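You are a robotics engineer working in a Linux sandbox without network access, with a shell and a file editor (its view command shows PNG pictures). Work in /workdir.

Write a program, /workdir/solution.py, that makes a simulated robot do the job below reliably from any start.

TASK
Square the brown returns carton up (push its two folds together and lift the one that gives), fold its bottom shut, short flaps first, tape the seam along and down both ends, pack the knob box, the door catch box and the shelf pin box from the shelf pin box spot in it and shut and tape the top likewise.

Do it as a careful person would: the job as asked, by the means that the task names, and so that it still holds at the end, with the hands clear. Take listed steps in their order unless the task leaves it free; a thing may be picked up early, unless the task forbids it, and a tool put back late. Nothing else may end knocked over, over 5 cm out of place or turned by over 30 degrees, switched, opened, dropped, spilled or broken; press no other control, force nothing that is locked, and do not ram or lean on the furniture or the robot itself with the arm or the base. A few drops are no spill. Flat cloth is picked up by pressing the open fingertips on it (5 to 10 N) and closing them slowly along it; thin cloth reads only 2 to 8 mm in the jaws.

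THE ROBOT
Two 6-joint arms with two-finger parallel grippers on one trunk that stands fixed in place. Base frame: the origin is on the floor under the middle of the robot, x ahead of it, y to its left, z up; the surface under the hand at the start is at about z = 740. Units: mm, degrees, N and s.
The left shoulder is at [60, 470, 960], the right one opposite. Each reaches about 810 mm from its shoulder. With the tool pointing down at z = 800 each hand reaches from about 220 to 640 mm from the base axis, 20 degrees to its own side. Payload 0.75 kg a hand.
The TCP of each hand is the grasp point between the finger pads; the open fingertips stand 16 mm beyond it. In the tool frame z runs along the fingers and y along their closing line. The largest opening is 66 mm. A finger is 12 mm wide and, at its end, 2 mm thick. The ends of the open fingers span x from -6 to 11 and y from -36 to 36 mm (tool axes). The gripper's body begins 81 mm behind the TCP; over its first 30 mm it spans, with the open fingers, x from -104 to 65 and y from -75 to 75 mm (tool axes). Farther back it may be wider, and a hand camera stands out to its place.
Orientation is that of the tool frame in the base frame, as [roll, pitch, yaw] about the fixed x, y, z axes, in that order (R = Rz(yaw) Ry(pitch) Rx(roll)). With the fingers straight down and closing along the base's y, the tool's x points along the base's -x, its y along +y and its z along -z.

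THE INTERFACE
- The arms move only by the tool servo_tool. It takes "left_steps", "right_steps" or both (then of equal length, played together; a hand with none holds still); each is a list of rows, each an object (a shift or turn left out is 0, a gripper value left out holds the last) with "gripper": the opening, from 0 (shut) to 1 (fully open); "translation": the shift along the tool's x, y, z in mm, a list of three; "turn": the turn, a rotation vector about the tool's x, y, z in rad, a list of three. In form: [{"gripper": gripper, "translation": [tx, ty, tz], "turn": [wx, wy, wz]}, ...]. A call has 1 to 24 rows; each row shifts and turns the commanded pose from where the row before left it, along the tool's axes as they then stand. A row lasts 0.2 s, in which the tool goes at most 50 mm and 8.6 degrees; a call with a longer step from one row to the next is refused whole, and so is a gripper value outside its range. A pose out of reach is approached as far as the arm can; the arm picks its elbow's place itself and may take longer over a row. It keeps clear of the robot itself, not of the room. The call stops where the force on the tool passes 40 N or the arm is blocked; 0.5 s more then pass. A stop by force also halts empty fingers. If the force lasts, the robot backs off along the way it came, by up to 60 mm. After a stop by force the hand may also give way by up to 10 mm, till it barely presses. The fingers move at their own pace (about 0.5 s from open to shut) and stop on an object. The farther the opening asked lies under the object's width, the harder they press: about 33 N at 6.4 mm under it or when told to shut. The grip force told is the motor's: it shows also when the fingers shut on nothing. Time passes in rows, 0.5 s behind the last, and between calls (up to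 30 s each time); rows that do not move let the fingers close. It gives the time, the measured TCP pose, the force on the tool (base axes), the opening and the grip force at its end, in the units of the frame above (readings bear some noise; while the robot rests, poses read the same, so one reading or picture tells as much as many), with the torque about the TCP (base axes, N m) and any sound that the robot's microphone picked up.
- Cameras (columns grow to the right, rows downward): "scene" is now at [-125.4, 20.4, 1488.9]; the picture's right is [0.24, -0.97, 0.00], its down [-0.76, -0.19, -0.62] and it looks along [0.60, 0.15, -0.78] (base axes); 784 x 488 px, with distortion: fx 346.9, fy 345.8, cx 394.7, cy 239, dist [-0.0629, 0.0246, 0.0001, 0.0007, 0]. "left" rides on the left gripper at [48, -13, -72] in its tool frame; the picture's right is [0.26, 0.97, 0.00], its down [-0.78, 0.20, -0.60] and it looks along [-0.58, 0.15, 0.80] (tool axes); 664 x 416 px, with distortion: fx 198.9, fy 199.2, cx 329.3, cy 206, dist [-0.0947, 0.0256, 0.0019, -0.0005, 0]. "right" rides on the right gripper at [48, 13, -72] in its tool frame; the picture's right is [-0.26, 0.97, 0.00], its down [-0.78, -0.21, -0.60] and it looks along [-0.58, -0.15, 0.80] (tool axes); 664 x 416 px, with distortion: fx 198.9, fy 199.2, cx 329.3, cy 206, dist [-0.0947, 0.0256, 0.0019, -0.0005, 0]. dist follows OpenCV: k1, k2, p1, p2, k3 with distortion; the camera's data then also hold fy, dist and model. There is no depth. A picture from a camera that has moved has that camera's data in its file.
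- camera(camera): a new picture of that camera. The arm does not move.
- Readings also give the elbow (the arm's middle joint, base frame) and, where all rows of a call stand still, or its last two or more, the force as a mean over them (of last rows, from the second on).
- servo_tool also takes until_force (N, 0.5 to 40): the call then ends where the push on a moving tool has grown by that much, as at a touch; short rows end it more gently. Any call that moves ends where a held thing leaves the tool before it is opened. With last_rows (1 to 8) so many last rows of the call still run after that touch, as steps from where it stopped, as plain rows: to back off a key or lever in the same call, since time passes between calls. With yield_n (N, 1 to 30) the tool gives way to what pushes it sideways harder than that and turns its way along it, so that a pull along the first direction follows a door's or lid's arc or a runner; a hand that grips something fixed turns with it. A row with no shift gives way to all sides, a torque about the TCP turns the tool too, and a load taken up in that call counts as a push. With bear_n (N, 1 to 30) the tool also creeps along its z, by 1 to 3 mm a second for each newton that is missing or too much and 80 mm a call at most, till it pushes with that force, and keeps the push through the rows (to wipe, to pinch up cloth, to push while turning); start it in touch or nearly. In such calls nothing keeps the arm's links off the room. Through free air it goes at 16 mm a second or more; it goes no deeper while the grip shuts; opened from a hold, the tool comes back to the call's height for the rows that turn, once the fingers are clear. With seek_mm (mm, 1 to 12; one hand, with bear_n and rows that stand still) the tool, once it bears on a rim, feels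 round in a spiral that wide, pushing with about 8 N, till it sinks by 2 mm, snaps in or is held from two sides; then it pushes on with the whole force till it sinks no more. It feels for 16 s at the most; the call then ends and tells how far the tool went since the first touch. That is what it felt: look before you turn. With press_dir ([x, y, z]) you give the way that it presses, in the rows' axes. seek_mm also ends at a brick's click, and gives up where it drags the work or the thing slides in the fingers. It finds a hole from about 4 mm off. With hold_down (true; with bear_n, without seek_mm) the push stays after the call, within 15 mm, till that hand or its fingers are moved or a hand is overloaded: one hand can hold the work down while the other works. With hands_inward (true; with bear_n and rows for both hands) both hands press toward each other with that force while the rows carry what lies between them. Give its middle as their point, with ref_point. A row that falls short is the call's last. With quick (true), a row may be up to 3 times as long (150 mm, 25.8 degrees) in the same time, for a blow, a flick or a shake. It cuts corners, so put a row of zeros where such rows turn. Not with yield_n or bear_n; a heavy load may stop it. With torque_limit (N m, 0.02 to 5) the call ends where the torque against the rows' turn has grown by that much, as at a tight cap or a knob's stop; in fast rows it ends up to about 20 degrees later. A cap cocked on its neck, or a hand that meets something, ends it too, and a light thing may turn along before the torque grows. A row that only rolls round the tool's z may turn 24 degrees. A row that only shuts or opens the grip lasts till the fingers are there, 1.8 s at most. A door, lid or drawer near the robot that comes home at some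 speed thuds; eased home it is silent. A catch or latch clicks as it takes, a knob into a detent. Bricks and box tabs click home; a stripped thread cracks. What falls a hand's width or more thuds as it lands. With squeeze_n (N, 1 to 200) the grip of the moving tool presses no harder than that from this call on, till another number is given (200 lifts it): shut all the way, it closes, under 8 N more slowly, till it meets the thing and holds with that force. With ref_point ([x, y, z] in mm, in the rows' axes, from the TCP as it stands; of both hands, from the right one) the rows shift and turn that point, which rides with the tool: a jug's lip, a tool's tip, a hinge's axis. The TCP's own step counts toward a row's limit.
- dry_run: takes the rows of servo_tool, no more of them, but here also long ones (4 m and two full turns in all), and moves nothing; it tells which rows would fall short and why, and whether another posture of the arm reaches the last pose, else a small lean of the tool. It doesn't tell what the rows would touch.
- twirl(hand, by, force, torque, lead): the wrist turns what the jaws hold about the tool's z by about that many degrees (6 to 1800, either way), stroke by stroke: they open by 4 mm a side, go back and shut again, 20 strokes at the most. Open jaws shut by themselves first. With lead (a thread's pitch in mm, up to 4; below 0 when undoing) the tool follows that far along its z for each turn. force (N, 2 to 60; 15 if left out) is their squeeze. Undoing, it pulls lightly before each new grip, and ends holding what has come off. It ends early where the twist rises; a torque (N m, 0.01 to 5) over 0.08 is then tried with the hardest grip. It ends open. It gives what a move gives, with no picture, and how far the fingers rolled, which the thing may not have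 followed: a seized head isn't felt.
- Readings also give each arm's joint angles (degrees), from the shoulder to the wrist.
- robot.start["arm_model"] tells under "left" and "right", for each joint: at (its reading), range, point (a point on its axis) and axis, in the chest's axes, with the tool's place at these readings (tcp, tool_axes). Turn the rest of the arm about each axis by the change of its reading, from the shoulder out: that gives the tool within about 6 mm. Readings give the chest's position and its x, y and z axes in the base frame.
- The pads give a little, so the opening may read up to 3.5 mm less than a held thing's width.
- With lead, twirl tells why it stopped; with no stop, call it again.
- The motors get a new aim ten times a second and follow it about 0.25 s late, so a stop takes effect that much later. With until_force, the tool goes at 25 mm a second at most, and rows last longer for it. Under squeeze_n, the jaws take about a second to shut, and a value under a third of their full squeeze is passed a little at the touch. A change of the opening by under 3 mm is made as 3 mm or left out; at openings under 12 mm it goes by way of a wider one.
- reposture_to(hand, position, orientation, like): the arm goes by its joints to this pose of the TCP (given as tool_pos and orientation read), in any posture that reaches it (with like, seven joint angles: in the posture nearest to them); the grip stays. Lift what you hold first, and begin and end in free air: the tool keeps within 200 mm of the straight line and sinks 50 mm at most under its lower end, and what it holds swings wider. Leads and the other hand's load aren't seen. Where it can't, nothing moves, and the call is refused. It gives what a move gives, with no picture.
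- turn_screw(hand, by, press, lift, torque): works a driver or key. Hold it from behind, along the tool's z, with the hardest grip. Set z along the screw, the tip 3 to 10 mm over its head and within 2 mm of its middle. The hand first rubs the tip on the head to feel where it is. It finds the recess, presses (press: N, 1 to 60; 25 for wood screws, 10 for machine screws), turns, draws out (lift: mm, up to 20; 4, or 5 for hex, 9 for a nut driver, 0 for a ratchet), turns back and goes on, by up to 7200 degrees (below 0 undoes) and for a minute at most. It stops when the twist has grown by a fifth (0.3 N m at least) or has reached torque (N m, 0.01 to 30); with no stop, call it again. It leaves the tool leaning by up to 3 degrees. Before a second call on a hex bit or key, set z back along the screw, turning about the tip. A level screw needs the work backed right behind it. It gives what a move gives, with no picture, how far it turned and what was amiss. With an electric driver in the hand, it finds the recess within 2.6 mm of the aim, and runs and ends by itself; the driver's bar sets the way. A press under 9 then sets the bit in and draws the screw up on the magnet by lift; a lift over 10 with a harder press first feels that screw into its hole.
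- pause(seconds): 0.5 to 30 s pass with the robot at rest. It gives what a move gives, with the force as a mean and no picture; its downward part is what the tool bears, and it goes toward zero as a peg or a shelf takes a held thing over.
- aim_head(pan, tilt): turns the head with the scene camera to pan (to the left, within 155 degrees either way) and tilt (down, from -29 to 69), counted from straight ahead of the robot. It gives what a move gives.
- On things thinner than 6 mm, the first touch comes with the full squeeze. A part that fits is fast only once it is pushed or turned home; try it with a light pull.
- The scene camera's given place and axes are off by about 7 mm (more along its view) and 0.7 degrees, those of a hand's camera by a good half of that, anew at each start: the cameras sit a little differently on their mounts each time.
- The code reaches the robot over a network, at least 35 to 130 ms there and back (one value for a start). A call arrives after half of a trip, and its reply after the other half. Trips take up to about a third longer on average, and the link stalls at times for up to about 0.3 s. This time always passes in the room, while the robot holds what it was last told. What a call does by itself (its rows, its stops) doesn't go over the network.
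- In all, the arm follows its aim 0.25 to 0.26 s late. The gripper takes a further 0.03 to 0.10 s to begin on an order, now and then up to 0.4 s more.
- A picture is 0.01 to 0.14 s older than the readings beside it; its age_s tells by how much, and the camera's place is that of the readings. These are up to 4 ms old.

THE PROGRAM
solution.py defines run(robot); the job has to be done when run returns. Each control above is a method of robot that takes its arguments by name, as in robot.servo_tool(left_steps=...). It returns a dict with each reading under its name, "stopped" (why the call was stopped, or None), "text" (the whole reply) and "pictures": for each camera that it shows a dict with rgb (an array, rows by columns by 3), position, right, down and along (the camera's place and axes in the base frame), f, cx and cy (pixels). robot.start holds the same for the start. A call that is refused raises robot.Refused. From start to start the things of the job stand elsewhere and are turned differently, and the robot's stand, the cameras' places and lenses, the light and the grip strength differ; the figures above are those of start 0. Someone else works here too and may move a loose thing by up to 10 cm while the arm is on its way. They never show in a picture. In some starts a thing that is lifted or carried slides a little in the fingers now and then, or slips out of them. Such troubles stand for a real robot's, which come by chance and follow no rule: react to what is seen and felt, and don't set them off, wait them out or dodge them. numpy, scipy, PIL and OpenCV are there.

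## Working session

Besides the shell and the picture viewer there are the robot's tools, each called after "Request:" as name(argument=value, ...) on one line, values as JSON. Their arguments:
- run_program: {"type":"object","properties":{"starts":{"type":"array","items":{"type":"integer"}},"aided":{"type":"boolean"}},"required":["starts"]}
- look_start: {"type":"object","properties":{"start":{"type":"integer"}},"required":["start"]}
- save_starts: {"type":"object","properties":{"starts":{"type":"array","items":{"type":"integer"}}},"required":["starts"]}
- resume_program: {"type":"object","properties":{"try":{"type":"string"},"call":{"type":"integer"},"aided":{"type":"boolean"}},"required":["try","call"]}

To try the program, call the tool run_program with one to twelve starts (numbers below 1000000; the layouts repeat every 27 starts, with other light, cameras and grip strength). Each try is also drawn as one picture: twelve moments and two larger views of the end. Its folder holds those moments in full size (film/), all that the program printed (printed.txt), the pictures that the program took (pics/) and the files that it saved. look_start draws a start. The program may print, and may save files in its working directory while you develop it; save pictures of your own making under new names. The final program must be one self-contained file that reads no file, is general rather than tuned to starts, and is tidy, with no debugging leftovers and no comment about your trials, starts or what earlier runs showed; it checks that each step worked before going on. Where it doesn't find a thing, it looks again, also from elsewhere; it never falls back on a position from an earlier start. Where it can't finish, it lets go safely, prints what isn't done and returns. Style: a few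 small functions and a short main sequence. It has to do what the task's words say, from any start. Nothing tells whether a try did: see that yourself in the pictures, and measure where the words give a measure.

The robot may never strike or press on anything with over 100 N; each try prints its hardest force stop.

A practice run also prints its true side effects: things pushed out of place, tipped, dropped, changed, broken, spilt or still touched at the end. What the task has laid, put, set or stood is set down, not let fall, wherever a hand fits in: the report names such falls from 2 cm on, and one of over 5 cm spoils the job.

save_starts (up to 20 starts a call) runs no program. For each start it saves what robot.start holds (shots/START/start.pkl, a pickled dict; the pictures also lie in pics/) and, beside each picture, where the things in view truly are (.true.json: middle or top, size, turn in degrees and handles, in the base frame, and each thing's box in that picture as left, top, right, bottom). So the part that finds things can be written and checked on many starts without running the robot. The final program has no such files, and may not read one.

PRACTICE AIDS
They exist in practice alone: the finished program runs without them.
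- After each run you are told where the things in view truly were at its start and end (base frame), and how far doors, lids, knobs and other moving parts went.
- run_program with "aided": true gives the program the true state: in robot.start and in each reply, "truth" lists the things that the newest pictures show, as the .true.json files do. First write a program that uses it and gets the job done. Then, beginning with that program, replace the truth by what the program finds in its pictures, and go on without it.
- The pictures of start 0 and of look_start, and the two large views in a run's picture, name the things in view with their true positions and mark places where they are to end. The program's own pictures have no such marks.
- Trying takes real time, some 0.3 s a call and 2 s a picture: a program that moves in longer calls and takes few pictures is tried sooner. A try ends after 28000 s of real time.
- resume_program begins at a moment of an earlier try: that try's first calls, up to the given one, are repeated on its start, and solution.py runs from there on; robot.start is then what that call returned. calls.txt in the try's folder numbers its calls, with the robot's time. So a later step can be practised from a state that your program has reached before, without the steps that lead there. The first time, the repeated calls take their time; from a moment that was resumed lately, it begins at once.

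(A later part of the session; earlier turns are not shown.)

```bash
cd /workdir/src; cat c_cam.py d_survey.py e_fit.py f_find.py
```

```text
def lens(pic):
    return np.array([[pic["f"], 0, pic["cx"]], [0, pic["fy"], pic["cy"]], [0, 0, 1]]), np.asarray(pic["dist"], float)


def told_pose(pic):
    R = np.column_stack([pic["right"], pic["down"], pic["along"]])
    return pose(pic["position"], Rotation.from_matrix(R).as_matrix())


def sight(pic, pixels):
    """Unit rays through these pixels, in the camera's frame."""
    flat = cv2.undistortPointsIter(np.asarray(pixels, float).reshape(-1, 1, 2), *lens(pic), None, None,
                                   (cv2.TERM_CRITERIA_COUNT, 30, 0)).reshape(-1, 2)
    rays = np.column_stack([flat, np.ones(len(flat))])
    return rays / np.linalg.norm(rays, axis=1, keepdims=True)


def project(pic, points):
    local = (np.asarray(points, float) - pic["pose"][:3, 3]) @ pic["pose"][:3, :3]
    x, y = np.clip(np.moveaxis(local[..., :2], -1, 0) / np.maximum(local[..., 2], 1), -2.5, 2.5)
    k1, k2, p1, p2, k3 = pic["dist"]
    r2 = x * x + y * y
    gain = 1 + r2 * (k1 + r2 * (k2 + r2 * k3))
    return np.stack([pic["cx"] + pic["f"] * (x * gain + 2 * p1 * x * y + p2 * (r2 + 2 * x * x)),
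                     pic["cy"] + pic["fy"] * (y * gain + 2 * p2 * x * y + p1 * (r2 + 2 * y * y))], -1)


def on_level(pic, pixels, height):
    rays = sight(pic, pixels) @ pic["pose"][:3, :3].T
    eye = pic["pose"][:3, 3]
    return eye + rays * ((height - eye[2]) / rays[:, 2:])


def true_pose(pic, offsets, camera_error):
    """Where the camera really was, given its arm's joint offsets and its error on its mount."""
    if pic["camera"] not in HANDS:
        return pic["told"] @ camera_error
    return chain(pic["camera"], pic["joints"] + offsets)[0] @ pic["mount"] @ camera_error


def features(pic, view):
    """Rays and descriptors of a picture's keypoints, found after turning it to a view that all pictures share."""
    def rays(u, v):
        return np.stack([u - 500, v - 500, np.full_like(u, 1.25 * pic["f"])], -1) @ view.T

    pixels = project(pic, pic["pose"][:3, 3] + rays(*np.mgrid[:1000., :1000.][::-1])).astype(np.float32)
    grey = cv2.cvtColor(pic["rgb"], cv2.COLOR_RGB2GRAY)
    turned, seen = (cv2.remap(image, pixels, None, cv2.INTER_CUBIC) for image in (grey, np.ones_like(grey)))
    sift = cv2.SIFT_create(contrastThreshold=0.012, enable_precise_upscale=True)
    points = {point.pt: point for point in sift.detect(turned, cv2.erode(seen, np.ones((15, 15))))}
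    points = sorted((point for point in points.values() if point.size < 16), key=lambda point: -point.response)[:1200]
    for point in points:
        point.angle = 0
    if len(points) < 10:
        return np.zeros((0, 3)), np.zeros((0, 128))
    points, marks = sift.compute(turned, points)
    found = rays(*np.array([point.pt for point in points]).T) @ pic["pose"][:3, :3]
    return found / np.linalg.norm(found, axis=1, keepdims=True), np.sqrt(marks / marks.sum(1, keepdims=True))


def matches(pics):
    """Rows of two pictures' numbers and their rays to one and the same point."""
    rows = []
    for view in (DOWN, axes(X - 0.2 * Z, -Z)):
        found = [features(pic, view) for pic in pics]
        for i, j in combinations([n for n in range(len(pics)) if len(found[n][0])], 2):
            unlike = 1 - found[i][1] @ found[j][1].T
            best, (first, second) = unlike.argmin(1), np.partition(unlike, 1)[:, :2].T
            sure = np.flatnonzero((first < 0.5 * second) & (unlike.argmin(0)[best] == np.arange(len(best))))
            rows += [(i, j, *found[i][0][n], *found[j][0][best[n]]) for n in sure[::len(sure) // 60 + 1]]
    return np.array(rows)


def ray_misses(pics, pairs, errors):
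    """By how many degrees each pair of rays fails to meet, given the joint offsets and camera errors."""
    cameras = np.array([true_pose(pic, *errors[pic["camera"]]) for pic in pics])
    A, B = cameras[pairs[:, 0].astype(int)], cameras[pairs[:, 1].astype(int)]
    a, b = np.einsum("nij,nj->ni", A[:, :3, :3], pairs[:, 2:5]), np.einsum("nij,nj->ni", B[:, :3, :3], pairs[:, 5:])
    across_a, across_b = np.cross(B[:, :3, 3] - A[:, :3, 3], np.stack([a, b]))
    return np.degrees((across_a * b).sum(1) / np.sqrt((across_a ** 2 + across_b ** 2).sum(1)))


def fit_errors(pics, pairs):
    """The joint offsets and camera errors that make the matched rays meet, and the share of them that then do."""
    def errors(x):
        return {camera: (row[:6] * (0.7, 0.5, 0.5, 2, 2, 2), pose(6 * row[6:9], turn(slack * row[9:])))
                for camera, row, slack in zip(CAMERAS, x.reshape(3, 12), (0.004, 0.004, 0.01))}

    def residuals(x, scale):
        misses = ray_misses(pics, pairs, errors(x)) / scale
        return np.r_[misses / np.sqrt(1 + misses ** 2), x]

    x = np.zeros(36)
    for scale in (4, 1.5, 0.5, 0.2):
        x = least_squares(residuals, x, args=(scale,), method="lm", max_nfev=300, ftol=1e-5).x
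    return errors(x), np.mean(np.abs(ray_misses(pics, pairs, errors(x))) < 0.2)


def survey(rig):
    """Measure the joints' offsets and the cameras' mounting errors from pictures of the room."""
    rig.call("aim_head", **HEAD)
    rig.rest(*HANDS)
    pics = [rig.look()]
    for q in SURVEY_POSTURES:
        rig.go(dict.fromkeys(HANDS, vec(*q)), speed=215, spin=36, settle=2)
        pics += [rig.look(hand) for hand in HANDS]
    rig.rest(*HANDS)
    errors, rig.agreement = fit_errors(pics, matches(pics))
    rig.camera_errors = {camera: errors[camera][1] for camera in CAMERAS}
    for hand in HANDS:
        rig.arms[hand].offsets = errors[hand][0]
        rig.anchor(hand, REST[hand])


SURVEY_POSTURES = ((60, 0, 55, -30, 75, 115), (-15, 15, 70, 80, 105, 115), (-20, -45, 125, 70, 75, 50),
                   (40, 0, 125, 90, 25, -10), (5, -30, 140, 65, 35, -105), (30, 15, 75, -10, 70, -45),
                   (60, -10, 135, -55, 25, 0), (65, 25, 125, -90, 95, 45))


def blur(image, sigma):
    return cv2.GaussianBlur(image, (0, 0), sigma)


def lookup(image, pixels):
    values = cv2.remap(image, pixels.reshape(len(pixels), -1, 2).astype(np.float32), None, cv2.INTER_LINEAR)
    return values.reshape(pixels.shape[:-1] + image.shape[2:])


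def edge_field(pic):
    """For each pixel, how clearly an edge runs through it, as a vector at twice the edge's angle."""
    tones = blur(np.log(pic["rgb"] + np.float32(25)), 0.6)
    gx, gy = (cv2.Sobel(tones, -1, dx, 1 - dx, scale=1 / 8) for dx in (1, 0))
    contrast = blur((gx * gx + gy * gy).mean(2), 3) + 1e-4
    return np.dstack([(gy * gy - gx * gx).mean(2), (-2 * gx * gy).mean(2)]) / contrast[..., None]


def unhidden(eye, points, panels):
    """Which points (tries by points) the eye sees past the rectangular panels."""
    seen, rays = np.ones(points.shape[:2], bool), (points - eye).astype(np.float32)
    for panel in panels:
        u, v = panel[:, 1] - panel[:, 0], panel[:, 3] - panel[:, 0]
        frame = np.stack([w / (w * w).sum(1, keepdims=True) for w in (u, v, np.cross(u, v))], 2).astype(np.float32)
        start, way = (eye - panel[:, :1]).astype(np.float32) @ frame, rays @ frame
        share = -start[..., 2:] / (way[..., 2:] + 1e-12)
        inside = np.abs(start[..., :2] + share * way[..., :2] - 0.5) < 0.5
        seen &= ~(inside[..., 0] & inside[..., 1] & (share[..., 0] < 0.997))
    return seen


def crowding(pixels, middles, ways, seen):
    """How many visible sides of the outlines run along each piece, so that an edge counts only once."""
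    corners = pixels[:, :, ::6]
    sides = (np.roll(corners, -1, 2) - corners).reshape(len(pixels), -1, 1) + 1e-6
    local = (middles[:, None] - corners.reshape(sides.shape)) * (1 / sides)
    there = np.take_along_axis(seen.reshape(len(seen), -1, 6), np.clip(6 * local.real, 0, 5).astype(int), 2)
    there &= (np.abs(local.real - 0.5) < 0.5) & (np.abs((ways[:, None] * (np.abs(sides) / sides)).imag) < 0.35)
    return np.maximum((there * np.clip(1.6 - np.abs(local.imag) * np.abs(sides) / 2.5, 0, 1)).sum(1), 1)


def outline_score(pic, field, outlines):
    """How much edge lies under the visible parts of each try's outlines, and how long those are in pixels."""
    steps = [np.repeat(np.roll(line, -1, 1) - line, 24 // line.shape[1], 1) * line.shape[1] / 24 for line in outlines]
    starts = [line[:, :1] + np.cumsum(step, 1) - step for line, step in zip(outlines, steps)]
    seen = unhidden(pic["pose"][:3, 3], np.hstack(starts) + np.hstack(steps) / 2,
                    [line for line in outlines if line.shape[1] == 4])
    pixels = (project(pic, np.stack(starts, 1)) @ (1, 1j)).astype(np.complex64)
    pieces = (np.roll(pixels, -1, 2) - pixels).reshape(seen.shape) + 1e-6
    middles, ways = pixels.reshape(seen.shape) + pieces / 2, pieces / np.abs(pieces)
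    edges = lookup(field, np.stack([middles.real, middles.imag], -1)) @ (1, 1j)
    lengths = seen * (edges != 0) * np.abs(pieces) / crowding(pixels, middles, ways, seen)
    return (lengths * (edges / ways ** 2).real).sum(1), lengths.sum(1) + 1


def fit(pic, shape, guess, slack, bends=(), tries=1500):
    """Lay a shape's outlines on the picture's edges; their mean support runs from 0 to about 2.

    The pose is sought within slack (x, y, z, roll, pitch, yaw) of the guess, and each bend within its (low, high).
    """
    def measure(values, sigma):
        values = values.reshape(-1, len(low))
        R = guess[:3, :3] @ Rotation.from_rotvec(values[:, 3:6], degrees=True).as_matrix()
        origins = apply(guess, values[:, None, :3])
        return outline_score(pic, blur(field, sigma),
                             [corners @ R.transpose(0, 2, 1) + origins for corners in shape(*values[:, 6:].T)])

    def score(values, sigma):
        support, length = measure(values, sigma)
        return (support - 0.55 / max(sigma, 1) ** 2 * length).reshape(values.shape[:-1])

    field, chance = edge_field(pic), np.random.default_rng(pic["rgb"].sum())
    low, high = np.array([(-s, s) for s in slack] + list(bends), float).T
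    pace = np.r_[2, 2, 2, 1, 1, 1, np.full(len(low) - 6, 1.5)]
    best = chance.uniform(low, high, (tries, len(low)))
    scores = score(best, 4)
    for share, sigma, rounds in ((25, 3, 4), (70, 2, 6), (250, 1.2, 10), (750, 0.6, 14)):
        best = best[np.argsort(-scores)[:tries // share + 2]]
        for _ in range(rounds):
            size = (len(best), 8 + 150 // len(best), len(low))
            kin = best[:, None] + sigma * pace * chance.standard_t(1.5, size) * (chance.random(size) < 0.45)
            kin = np.where(chance.random(size) < 0.08, chance.uniform(low, high, size), np.clip(kin, low, high))
            kin[:, 0] = best
            marks = score(kin, sigma)
            best, scores = kin[np.arange(len(kin)), marks.argmax(1)], marks.max(1)
    values = best[scores.argmax()]
    return Sighting(shape, guess @ pose(values[:3], turn(np.radians(values[3:6]))), values[6:], scores.max(),
                    np.divide(*measure(values, 0.6))[0])


def outline(*corners):
    numbers = np.stack(np.broadcast_arrays(*(number for corner in corners for number in corner)), -1)
    return numbers.reshape(-1, len(corners), 3).astype(float)


def walls(corners, low, high):
    return [outline((*a, low), (*b, low), (*b, high), (*a, high)) for a, b in zip(corners, corners[1:] + corners[:1])]


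def ring(x, y, z, radius):
    angles, radius = np.radians(np.arange(0, 360, 15)), radius / np.cos(np.radians(7.5))
    return outline(*((x + radius * np.cos(a), y + radius * np.sin(a), z) for a in angles))


def box_shape(size):
    x, y, z = size[0] / 2, size[1] / 2, size[2]
    corners = [(x, y), (-x, y), (-x, -y), (x, -y)]
    label = outline(*((0.94 * a, 0.66 * b - 0.26 * y, z) for a, b in corners))
    return lambda: walls(corners, 0, z) + [outline(*((a, b, z) for a, b in corners)), label]


def gun_shape(pic, place):
    """The tape gun's roll, hub and roller, and its handle's silhouette as this picture would show it at that place."""
    across = unit(np.cross(X, apply(inv(place), pic["pose"][:3, 3]) - (0, -17, 0)))
    _, y, z = np.sign(across) * (0, 4, 10) + 7 * across
    handle = outline((-156, y - 17, z), (-22, y - 17, z), (-22, -y - 17, -z), (-156, -y - 17, -z))
    return lambda: [ring(*HUB, 54), ring(*HUB, 38), ring(*ROLLER[:2], 26, 12), handle]


def sleeve_shape(angle):
    """The carton lying on one long wall and opened by this angle, with the creases of its flaps."""
    c, s = np.cos(np.radians(angle)), np.sin(np.radians(angle))
    half, height = 120 + 2 * s, 8 + 169 * s
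    folds = [(half, 6 - 4 * s), (half - 170 * c, height), (-half - 170 * c, height), (-half, 2)]
    return [line[..., (0, 2, 1)] for line in walls(folds, -136, 136) + walls(folds, -50, 50)[:2]]


def carton_shape(rim):
    """The standing carton, skewed by an angle, with its near, right, far and left flap each bent in by one."""
    def shape(skew, *flaps):
        lean = 88 * np.sin(np.radians(skew))
        corners = [(123 + lean, 88), (-123 + lean, 88), (-123 - lean, -88), (123 - lean, -88)]
        panels = walls(corners, 0, rim)
        for wall, inward, drop, bend in zip(panels[:4], (-Y, X, Y, -X), (0, 4, 0, 4), np.radians(flaps)):
            hinge = 0.987 * wall[:, 2:] + 0.013 * wall[:, :1:-1] - drop * Z
            reach = np.outer(np.sin(bend), 86 * inward + 2 * Z) + np.outer(np.cos(bend), 85 * Z)
            panels.append(np.hstack([hinge, hinge[:, ::-1] + reach[:, None]]))
        return panels
    return shape


def turned_shape(roll):
    """The carton with its bottom taped and its top flaps open, rolled from bottom up about its middle."""
    def shape(*flaps):
        panels = carton_shape(TOP_UP)(0 * flaps[0], *flaps)
        bottom = np.stack([wall[:, 0] for wall in panels[:4]], 1)
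        panels += [bottom, bottom * (1, 24 / 88, 1)]
        return [(panel - TURNED_HEIGHTS[-180] * Z) @ rot(X, 180 + roll).T for panel in panels]
    return shape


def colour_spot(pic, hue, low, high, height):
    """The place on the table, between two corners, that shows most of a strong hue (its middle and spread)."""
    places = np.stack(np.meshgrid(*map(np.arange, low, high, (3, 3)), [height], indexing="ij"), -1)[:, :, 0]
    hsv = cv2.cvtColor(lookup(pic["rgb"], project(pic, places)) + np.float32(8), cv2.COLOR_RGB2HSV)
    likeness = blur(np.exp(-(((hsv[..., 0] - hue[0] + 180) % 360 - 180) / hue[1]) ** 2) * hsv[..., 1] ** 4, 5)
    return places.reshape(-1, 3)[likeness.argmax()]


def search(rig, what, locate):
    """Look for a thing with the head camera; if it is not seen well, look again with the head turned."""
    for pan, tilt in ((0, 0), (14, 4), (-14, 4)):
        if pan:
            rig.call("aim_head", pan=HEAD["pan"] + pan, tilt=HEAD["tilt"] + tilt)
        found = locate(rig.look())
        if pan:
            rig.call("aim_head", **HEAD)
        if found.support > 0.75:
            return found
    raise Trouble(f"the {what} is not to be seen")


def find_box(rig, name):
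    def locate(pic):
        spot = colour_spot(pic, HUES[name], (190, -150), (740, 470), TABLE + 25)
        return fit(pic, box_shape(BOXES[name]), placed(*spot[:2], 0), (62, 62, 0, 0, 0, 200), tries=4000)

    return search(rig, name, locate).place


def find_gun(rig):
    def locate(pic):
        guess = pose(colour_spot(pic, HUES["tape gun"], (190, -780), (760, -250), TABLE + 29), rot(Z, 10))
        return fit(pic, gun_shape(pic, guess), guess @ pose(30 * X), (120, 90, 0, 0, 0, 75), tries=8000)

    return search(rig, "tape gun", locate).place


def fit_sleeve(pic):
    return max((fit(pic, sleeve_shape, placed(430, -20, 90), (230, 170, 0, 0, 0, 45), [angles], 9000)
                for angles in ((1, 4), (4, 105))), key=lambda found: found.score)


def fit_carton(pic, rim, shut=False):
    bends = [(-2, 2)] + [(90, 90)] * 4 if shut else [(-10, 10)] + [(-45, 72), (-8, 98)] * 2
    return fit(pic, carton_shape(rim), placed(405, -30, 110), (150, 115, 0, 0, 0, 45), bends, 12000)


def find_sleeve(rig):
    """Where the lying carton is, and by how much it is opened."""
    rig.carton = search(rig, "carton", fit_sleeve)
    return rig.carton.place, rig.carton.bends[0]


def find_carton(rig, rim, shut=False):
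    """Where the standing carton is, and by how much its near, right, far and left flap are bent in."""
    rig.carton = search(rig, "carton", lambda pic: fit_carton(pic, rim, shut))
    return rig.carton.place, rig.carton.bends[1:]


def find_turned_carton(rig):
    """How far the carton with its shut bottom is rolled from bottom up, and where its middle is."""
    def locate(pic):
        return max((fit(pic, shape, shifted(placed(405, -30, 110), TURNED_HEIGHTS[roll] * Z), (150, 115, 0, 0, 0, 45),
                        [(-7, 7)] * 4, 5000) for shape, roll in rolls.items()),
                   key=lambda found: found.score * found.support)

    rolls = {turned_shape(roll): roll for roll in TURNED_HEIGHTS}
    rig.carton = search(rig, "carton", locate)
    return rolls[rig.carton.shape], rig.carton.place


def confirm(pic, what, shape, place, bends=()):
    """Tell where exactly a thing is, just before it is touched, unless someone has moved it."""
    near, far = (fit(pic, shape, place, (reach, reach, 0, 0, 0, 5 + reach / 4), bends, tries)
                 for reach, tries in ((12, 1500), (105, 5000)))
    if near.support < 0.4 or far.score > 1.3 * near.score and np.any(np.greater(gap(far.place, place), (12, 8))):
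        raise Trouble(f"the {what} has been moved")
    return near.place


def confirm_carton(rig):
    shape, place, bends = rig.carton[:3]
    return confirm(rig.look(), "carton", shape, place, list(zip(bends, bends)))


def confirm_box(rig, name, place):
    return confirm(rig.look("left"), name, box_shape(BOXES[name]), place)


def confirm_gun(rig, place):
    pic = rig.look("right")
    return confirm(pic, "tape gun", gun_shape(pic, place), place)


def gun_in_hand(rig):
    """The hand's pose in the frame of the gun that it holds, allowing for a slide in the fingers."""
    pic, place = rig.look("right"), rig.at("right") @ inv(GUN_GRASP)
    found = fit(pic, gun_shape(pic, place), place, (25, 3, 15, 3, 15, 2))
    if found.support < 0.5:
        raise Trouble("the tape gun is not in the hand")
    slid = np.linalg.norm(apply(found.place, ROLLER) - apply(place, ROLLER)) > 26
    return inv(found.place) @ rig.at("right") if slid else GUN_GRASP


def has_buckled(rig, sleeve):
    """Whether the flat carton, lifted by one fold, has begun to open and is not just tilted like a plank."""
    halfway = sleeve @ pose(4 * Z, rot(Y, 2))
    return fit(rig.look(), sleeve_shape, halfway, (15, 15, 5, 0, 2.5, 4), [(1, 18)]).bends[0] > 8


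def tape_tint(pic, place, spots):
    """How much more amber than the card beside it each spot (along, height) on the carton's middle line looks."""
    points = [[(along, across, height) for across in (-7, 7, -62, 62)] for along, height in spots]
    colours = lookup(blur(pic["rgb"] + np.float32(4), 1), project(pic, apply(place, points)))
    warmth = np.log((colours[..., 0] + 1) / (colours[..., 2] + 1))
    return warmth[:, :2].min(1) - np.median(warmth[:, 2:])
```

```bash
cd /workdir/src; cat g_steps.py
```

```text
def leaning(toward, degrees):
    """Axes of a tool that points down with its body leaning toward a direction (or away, below 0)."""
    return axes(-Z, np.cross(Z, toward)) @ rot(Y, degrees)


def reaching(hand, point):
    """A tool pose for touching a point from above, leaning as far as the arm's reach needs."""
    away = (point - shoulder(hand)) * (1, 1, 0)
    return tip(point, leaning(away, -np.interp(np.linalg.norm(away), (480, 680), (10, 45))))


def outward(hand, degrees):
    """Axes of a tool that leans to its own side, with its bulkier side down."""
    return leaning(side(hand) * Y, degrees)


def by_hand(stages):
    return {hand: [stage[hand] for stage in stages] for hand in stages[0]}


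def come_down(rig, goals, height, grip, check=confirm_carton):
    """Swing the hands over their goals, see that the thing is still there, and lower them."""
    rig.hover(goals, height, grip)
    check(rig)
    rig.go(goals, speed=110)


def drag(rig, spots, place, goal, force, check=confirm_carton):
    """Press the shut fingers on spots of a thing (in its own frame) and slide it to the goal."""
    def touches(at):
        return {hand: reaching(hand, apply(at, spot)) for hand, spot in spots.items()}

    height = TABLE + 90 + max(spot[2] for spot in spots.values())
    come_down(rig, {hand: shifted(T, 12 * Z) for hand, T in touches(place).items()}, height, 0, check)
    rig.go(touches(place), speed=30)
    rig.stay(*spots, push=dict.fromkeys(spots, -force * Z))
    rig.go(by_hand([touches(between(place, goal, share)) for share in np.linspace(0, 1, 7)[1:]]), speed=90, settle=2)
    rig.rest(*spots, height=height)


def box_grasp(name, place):
    """The left hand's pose for holding a box by its long sides, leaning a little toward the shoulder."""
    away = place[:3, 0] * np.sign(place[:3, 0] @ (place[:3, 3] - shoulder("left")))
    return tip(apply(place, (0, 0, BOXES[name][2] - 18)), leaning(away, -12))


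def pick_box(rig, name, place):
    rig.hover({"left": box_grasp(name, place)}, 850, grip=1)
    rig.go({"left": shifted(box_grasp(name, place), 50 * Z)}, speed=110, settle=1)
    place = confirm_box(rig, name, place)
    grasp = box_grasp(name, place)
    rig.go({"left": [shifted(grasp, 35 * Z), grasp]}, speed=60)
    rig.stay("left", grip=0, squeeze_n=14, settle=4)
    if abs(rig.width("left") - BOXES[name][1]) > 7:
        rig.stay("left", grip=1)
        raise Trouble(f"the {name} is not in the hand")
    rig.put_down["left"] = lambda: set_box(rig, name, place, 0)
    rig.nudge({"left": 48 * Z}, speed=80)


def set_box(rig, name, goal, height):
    """Carry the held box at this height, set it down on the goal and lift the fingers clear of it."""
    release = box_grasp(name, goal)
    rig.go({"left": [raised(rig.arms["left"].wanted, height), raised(release, height)]}, speed=130, settle=2)
    rig.go({"left": shifted(release, 15 * Z)}, speed=90)
    rig.go({"left": release}, speed=30)
    rig.stay("left", grip=(BOXES[name][1] + 6) / 66)
    del rig.put_down["left"]
    rig.nudge({"left": 35 * Z}, speed=60)


def clear_table(rig):
    """Line the boxes up at the table's left end, to make room for the carton."""
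    for _ in range(6):
        places = {name: find_box(rig, name) for name in BOXES}
        astray = [name for name in BOXES if not is_parked(places[name])]
        if not astray:
            return
        name = min(astray, key=lambda name: np.linalg.norm(places[name][:3, 3] - shoulder("left")))
        place = places.pop(name)
        far = (place[:3, 3] - shoulder("left")) * (1, 1, 0)
        if np.linalg.norm(far) > 550:
            drag(rig, {"left": (0, 0, BOXES[name][2])}, place, shifted(place, 500 * unit(far) - far), 4,
                 lambda rig: confirm_box(rig, name, place))
        else:
            pick_box(rig, name, place)
            set_box(rig, name, max(SLOTS, key=lambda slot: min(gap(slot, other)[0] for other in places.values())), 0)
            rig.rest("left", height=850)


def is_parked(place):
    return min(gap(place, slot)[0] for slot in SLOTS) < 20


def folds(sleeve, angle, spread=0, rise=0):
    """Tool poses at the sleeve's two folds when it is opened by this angle; the right jaws straddle theirs."""
    c, s = np.cos(np.radians(angle)), np.sin(np.radians(angle))
    left = vec(120 + spread, 0, 4.5 + max(spread - 5, 0) / 2)
    right = vec(-120 - (170 + spread) * c, 0, 4 + rise + (170 + spread) * s)
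    return {"left": tip(apply(sleeve, left), rot(X, 15 * max(c, 0) - 45) @ DOWN, -2),
            "right": tip(apply(sleeve, right), rot(X, 25) @ DOWN, -12)}


def squeeze(force, slope=0):
    return {hand: side(hand) * force * vec(0, -1, slope) for hand in HANDS}


def start_folds(rig, sleeve, rise):
    """Push the flat sleeve's folds together till one gives; if none does, lay it down again."""
    rig.stay(*HANDS, push=squeeze(7))
    rig.go(folds(sleeve, 12, 0, rise), speed=40, push=squeeze(8, 0.07))
    for force in (13, 19, 25):
        rig.stay(*HANDS, push=squeeze(force, 0.08))
        if has_buckled(rig, sleeve):
            return True
    rig.go(folds(sleeve, 2, 0, rise), speed=40, push=squeeze(6))
    rig.go(folds(sleeve, 2, 14, 8), speed=40, push=squeeze(0))
    rig.rest(*HANDS, height=850)
    return False


def open_sleeve(rig, sleeve, angle):
    """Keep pushing the two folds together and lift the right one till the walls stand upright."""
    for stage, force in ((20, 10), (30, 6), (45, 4), (60, 4), (75, 3), (90, 3)):
        if stage > angle:
            c, s = np.cos(np.radians(stage)), np.sin(np.radians(stage))
            moved = sleeve @ pose(((sleeve[1, 3] - TURNING_PLACE[1, 3]) * (c / np.cos(np.radians(angle)) - 1), 0, 0))
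            rig.go(folds(moved, stage), speed=60, push=squeeze(force, 170 * s / (240 + 170 * c)))
    return moved


def fetch_sleeve(rig):
    """Slide the flat sleeve to where both hands reach its folds; tell its place and by how much it is opened."""
    for _ in range(5):
        sleeve, angle = find_sleeve(rig)
        if angle > 12 or np.all(np.less(gap(sleeve, SQUARING_PLACE), (25, 5))):
            return sleeve, min(angle, 85) if angle > 8 else 2
        drag(rig, {"left": (95, 40, 6), "right": (-230, 0, 13)}, sleeve, SQUARING_PLACE, 6)
    raise Trouble("the carton does not stay where it is put")


def break_in_folds(rig, sleeve):
    """Lean the sleeve well past square for a while, so that it stays square when it springs back."""
    def lead(angle, press, spread=0):
        c, s = np.cos(np.radians(angle)), np.sin(np.radians(angle))
        rig.go({"right": folds(sleeve, angle, spread)["right"]}, speed=40,
               push={"right": press * vec(0, c, -s) + (press > 0) * vec(0, s, c)})

    lead(90, 10)
    rig.nudge({"left": vec(0, 25, 20)})
    rig.nudge({"left": vec(0, 150, 120)})
    for angle, press in ((100, 10), (110, 8), (120, 6), (130, 4), (139, 3)):
        lead(angle, press)
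    rig.call("pause", seconds=3)
    for angle in (125, 115, 105, 95, 85):
        lead(angle, 0, 0 if angle > 110 else 8)
    lead(75, 0, 45)
    rig.rest(*HANDS, height=1000)


def square_up(rig):
    """A flat sleeve gives only to a push right on its creases, so the fingertip is tried at several heights."""
    for rise in (1, 3.5, -1.5):
        sleeve, angle = fetch_sleeve(rig)
        come_down(rig, folds(sleeve, angle, 14, 8), 830 + 170 * np.sin(np.radians(angle)), {"left": 0, "right": 24 / 66})
        rig.go(by_hand([folds(sleeve, angle, spread, rise - angle // 8) for spread in (5, -1)]), speed=30)
        if angle > 8 or start_folds(rig, sleeve, rise):
            break_in_folds(rig, open_sleeve(rig, sleeve, angle))
            return


def turn_over(rig, middle, goal, rolls):
    """Clamp the carton squarely by its end walls, roll it and set it down."""
    def clamp(at, roll, spread=0):
        R = at[:3, :3] @ rot(X, roll)
        tilts = {hand: rot(at[:3, 1], -side(hand) * np.interp(at[2, 3], (812, 915), (7, 0))) for hand in HANDS}
        return {hand: tip(apply(at, (side(hand) * (124 + spread), 0, 0)), tilts[hand] @ R @ leaning(side(hand) * X, 90))
                for hand in HANDS}

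    come_down(rig, clamp(middle, rolls[0], 20), 960, grip=0.45)
    rig.go(clamp(middle, rolls[0]), speed=40)
    rig.stay(*HANDS, push=squeeze(14))
    way = [clamp(raised(between(middle, goal, share), 915), np.interp(share, (0, 1), rolls))
           for share in np.linspace(0, 1, 7)]
    rig.go(by_hand(way + [clamp(shifted(goal, 12 * Z), rolls[1])]), speed=80)
    rig.go(clamp(goal, rolls[1]), speed=30)
    rig.nudge({hand: 16 * side(hand) * Y for hand in HANDS}, speed=40)
    rig.rest(*HANDS, height=990)


def stand_up(rig):
    sleeve, angle = find_sleeve(rig)
    turn_over(rig, sleeve @ pose((-85 * np.cos(np.radians(angle)), 0, 87)), shifted(TURNING_PLACE, 136 * Z), (-90, 0))


def tow(rig, place, rim, bend, goal):
    """Pinch the near long flap, which is bent in by so many degrees, and pull the carton to the goal."""
    pinch = pose((-30, 87, rim), rot(X, bend)) @ tip(58 * Z, leaning(X, -18))
    above = pinch @ pose((0, 0, -45))
    come_down(rig, {"right": place @ above}, TABLE + rim + 130, grip=0.8)
    rig.go({"right": place @ pinch}, speed=60)
    rig.stay("right", grip=0, squeeze_n=200, settle=4)
    rig.go({"right": [between(place, goal, share) @ pinch for share in np.linspace(0, 1, 7)[1:]]}, speed=80, spin=20)
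    rig.stay("right", grip=0.8)
    rig.go({"right": goal @ above})
    rig.rest("right", height=TABLE + rim + 130)


def slide(rig, rim, goal, shut=False):
    """Bring the standing carton to the goal and tell where exactly it stands."""
    for _ in range(4):
        place, flaps = find_carton(rig, rim, shut)
        if np.all(np.less(gap(place, goal), (20, 6) if shut else (11, 4))):
            return place
        if shut:
            drag(rig, {"left": (85, 45, rim + 4), "right": (-85, -45, rim + 4)}, place, goal, 5)
        else:
            tow(rig, place, rim, flaps[0], goal)
    raise Trouble("the carton does not stay where it is put")


def bend_flaps(rig, place, rim, ways_out, tools, angle, radius, press):
    """Bend two opposite flaps in (or out, below 0) and hold them there, so that they spring back only part way."""
    def touches(a, clearance=4):
        c, s = np.cos(np.radians(a)), np.sin(np.radians(a))
        off = np.sign(angle) * clearance
        return {hand: tip(apply(place, out + unit(out) * (off * c - radius * s) + (rim + radius * c + off * s) * Z),
                          tools[hand]) for hand, out in ways_out.items()}

    come_down(rig, touches(0, 60 if angle > 0 else 25), 975, grip=0)
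    rig.go(by_hand([touches(a) for a in np.linspace(0, angle, 10)]), speed=55)
    rig.stay(*HANDS, push=dict.fromkeys(HANDS, -press * Z))
    rig.call("pause", seconds=10)
    rig.go(by_hand([touches(a) for a in np.linspace(angle, angle / 3, 5)]), speed=60,
           push=dict.fromkeys(HANDS, np.zeros(3)))
    rig.rest(*HANDS, height=TABLE + rim + 125)


def splay_flaps(rig):
    """Bend the long top flaps a little outward, so that the hand finds its way between them."""
    bend_flaps(rig, slide(rig, TOP_UP, TURNING_PLACE), TOP_UP, {hand: -87 * side(hand) * Y for hand in HANDS},
               {hand: outward(hand, 35) for hand in HANDS}, -68, 60, 0)


def fold_short_flaps(rig, rim):
    bend_flaps(rig, slide(rig, rim, TURNING_PLACE), rim - 4, {hand: 122 * side(hand) * X for hand in HANDS},
               {hand: outward(hand, 10) for hand in HANDS}, 154, 40, 0)


def fold_long_flaps(rig, rim):
    place = slide(rig, rim, TAPING_PLACE)
    tools = {"left": place[:3, :3] @ leaning(1.1 * X - Y, 40), "right": place[:3, :3] @ leaning(-Y, -35)}
    bend_flaps(rig, place, rim, {hand: -87 * side(hand) * Y for hand in HANDS}, tools, 90, 58, 6)


def gun_roll(place, degrees):
    """The right hand's pose on the gun when that is rolled about the edge that it lies on."""
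    edge = pose((141, -62, -29))
    return place @ edge @ pose(axes=rot(X, degrees)) @ inv(edge) @ GUN_GRASP


def wrist_pass(rig):
    """Joint angles that lead the gun from over its place to over the carton, bending the wrist the other way."""
    straight = vec(-10, -5, 100, 0, rig.arms["right"].offsets[4], 100)
    return [vec(-25, 10, 90, 75, 70, 130), vec(-10, 0, 100, 60, 20, 120),
            *(straight + (0, 0, 0, 0, bend, 0) for bend in (20, 3.5, -3.5, -20))]


def handy(place, most, reach):
    """The gun's place, turned about its grasp to between 10 and most degrees off the arm and drawn within reach."""
    grasp = place @ GUN_GRASP
    away = (grasp[:3, 3] - shoulder("right")) * (1, 1, 0)
    angle = -np.degrees(np.arctan2(away @ place[:3, 1], away @ place[:3, 0]))
    grasp = shifted(grasp, min(0, reach - np.linalg.norm(away)) * unit(away))
    return grasp @ pose(axes=rot(Z, angle - np.clip(angle, 10, most))) @ inv(GUN_GRASP)


def take_gun(rig, place):
    """Grip the gun, slide it to where the arm can lift it, and roll it up so that it does not twist in the jaws."""
    rig.hover({"right": handy(place, 180, 999) @ GUN_GRASP}, 870, grip=1)
    place = handy(confirm_gun(rig, place), 180, 999)
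    rig.go({"right": [shifted(gun_roll(place, 0), 60 * Z), gun_roll(place, 0)]}, speed=80)
    rig.stay("right", grip=0, squeeze_n=200, settle=4)
    if abs(rig.width("right") - 22) > 5:
        rig.stay("right", grip=1)
        raise Trouble("the tape gun is not in the hand")
    rig.put_down["right"] = lambda: put_gun(rig, place)
    rolls = [gun_roll(handy(place, 26, 335), a) for a in range(0, 56, 11)]
    rig.go({"right": rolls}, speed=80, spin=20, push={"right": 2.5 * Z})
    rig.go({"right": shifted(rolls[-1], 200 * Z)}, speed=100)
    rig.go({"right": wrist_pass(rig)}, speed=200, spin=36)


def put_gun(rig, place):
    rolls = [gun_roll(handy(place, 26, 335), a) for a in range(55, -1, -11)]
    way = [vec(50, -10, 100, 0, -20, -10)] + wrist_pass(rig)[::-1] if rig.arms["right"].q[4] < 0 else []
    rig.go({"right": way + [posture("right", shifted(rolls[0], 200 * Z))]}, speed=200, spin=36, push={"right": 2.5 * Z})
    rig.go({"right": shifted(rolls[0], 5 * Z)}, speed=100)
    rig.go({"right": rolls[1:] + [gun_roll(place, 0)]}, speed=80, spin=20, push={"right": np.zeros(3)})
    rig.stay("right", grip=1)
    del rig.put_down["right"]
    rig.rest("right", height=900)


def tape_seam(rig, rim):
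    """Hold the long flaps shut and run the gun's roller up one end, along the seam and down the other end."""
    def gun(along, height, pitch):
        R = rot(Y, pitch) @ rot(X, -90)
        return top @ pose(vec(along, 0, height) - R @ ROLLER, R) @ grasp

    def roll(along, height, pitch, forward, up, speed=40):
        rig.go({"right": gun(along, height, pitch)}, speed=speed, push={"right": forward * top[:3, 0] + up * Z})

    top = slide(rig, rim, TAPING_PLACE) @ pose((0, 0, rim + 2))
    gun_place = find_gun(rig)
    straddle = top @ tip(vec(40, 0, 5), leaning(-X, -35))
    come_down(rig, {"left": shifted(straddle, 60 * Z)}, straddle[2, 3] + 100, grip=1)
    rig.go({"left": straddle}, speed=40)
    rig.stay("left", push={"left": -14 * Z})
    take_gun(rig, gun_place)
    rig.carton = rig.carton._replace(bends=(0, 90, 90, 90, 90))
    top, grasp = confirm_carton(rig) @ pose((0, 0, rim + 2)), GUN_GRASP
    rig.go({"right": posture("right", raised(gun(-165, 40, 60), 1090), 1)}, speed=200, spin=36)
    grasp = gun_in_hand(rig)
    rig.arms["right"].bearing = apply(inv(grasp), ROLLER)
    roll(-160, 20, 50, 0, 2, 90)
    roll(-152, -44, 30, 0, 2, 60)
    roll(-136, -44, 30, 11, 2)
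    roll(-136, 0, 21, 11, 3.5, 25)
    roll(-148, 5, 25, 0, 2)
    roll(-146, 38, 55, 0, 2)
    roll(-112, 32, 100, 0, 2.5)
    roll(-112, 13, 100, 0, -7)
    roll(-112, 28, 100, 0, 2.5)
    roll(-95, 24, 100, 0, 2.5)
    roll(-95, 13, 100, 0, -7)
    roll(-70, 13, 100, 1.5, -7)
    side_hold = top @ tip(vec(25, -68, 5), leaning(Y - 0.45 * X, -42))
    rig.nudge({"left": 25 * top[:3, 0] + 50 * Z}, grip=0)
    rig.go({"left": [shifted(side_hold, 40 * top[:3, 0] + 45 * Z), shifted(side_hold, 35 * Z)]})
    rig.go({"left": side_hold}, speed=50)
    rig.stay("left", push={"left": -16 * Z})
    roll(114, 13, 102, 1.5, -7)
    rig.stay("left", push={"left": 4 * top[:3, 0] - 16 * Z})
    roll(128, 13, 108, 1.5, -2)
    roll(148, 15, 140, 0, 2)
    roll(148, -3, 168, 0, 2)
    roll(136, -3, 168, -11, 1)
    roll(136, -48, 158, -11, 0, 25)
    roll(150, -48, 140, 0, 2)
    roll(230, -40, 120, 0, 2.5)
    roll(200, 260 - rim, 125, 0, 2.5, 100)
    rig.arms["right"].bearing = FINGERTIPS
    rig.nudge({"left": 50 * Z})
    rig.nudge({"left": vec(0, 300, 60)})
    rig.rest("left")
    rig.put_down["right"]()


def turn_top_up(rig):
    roll, middle = find_turned_carton(rig)
    if roll == 0:
        middle = shifted(slide(rig, BOTTOM_UP, TURNING_PLACE, shut=True), TURNED_HEIGHTS[0] * Z)
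    if roll != -180:
        turn_over(rig, middle, shifted(TURNING_PLACE, (TURNED_HEIGHTS[-180] + 2) * Z),
                  (roll, -180) if roll > -180 else (-180, -90))


def spread_boxes(rig, place):
    """Open the fingers between the two packed boxes, which slides them to the long walls."""
    over, inside = (place @ tip(vec(0, 2.5, height), leaning(-X, -12)) for height in (62, 24))
    rig.go({"left": over}, grip=0, settle=6)
    rig.go({"left": inside}, speed=40)
    for opening in (0.35, 0.65, 0.9):
        rig.stay("left", grip=opening)
    rig.stay("left", grip=0.7)


def pack(rig, name):
    """The boxes go in side by side, clear of the short flaps' swing; the last one goes between the others."""
    place, way = slide(rig, TOP_UP, TURNING_PLACE), dict(zip(BOXES, (-1, 1, 0)))[name]
    pick_box(rig, name, find_box(rig, name))
    confirm_carton(rig)
    set_box(rig, name, place @ pose((0, 37 * way or 3, 11 + 4 * abs(way)), rot(X, 10 * way)), 970)
    if way > 0:
        spread_boxes(rig, place)
    rig.rest("left", height=970)
```

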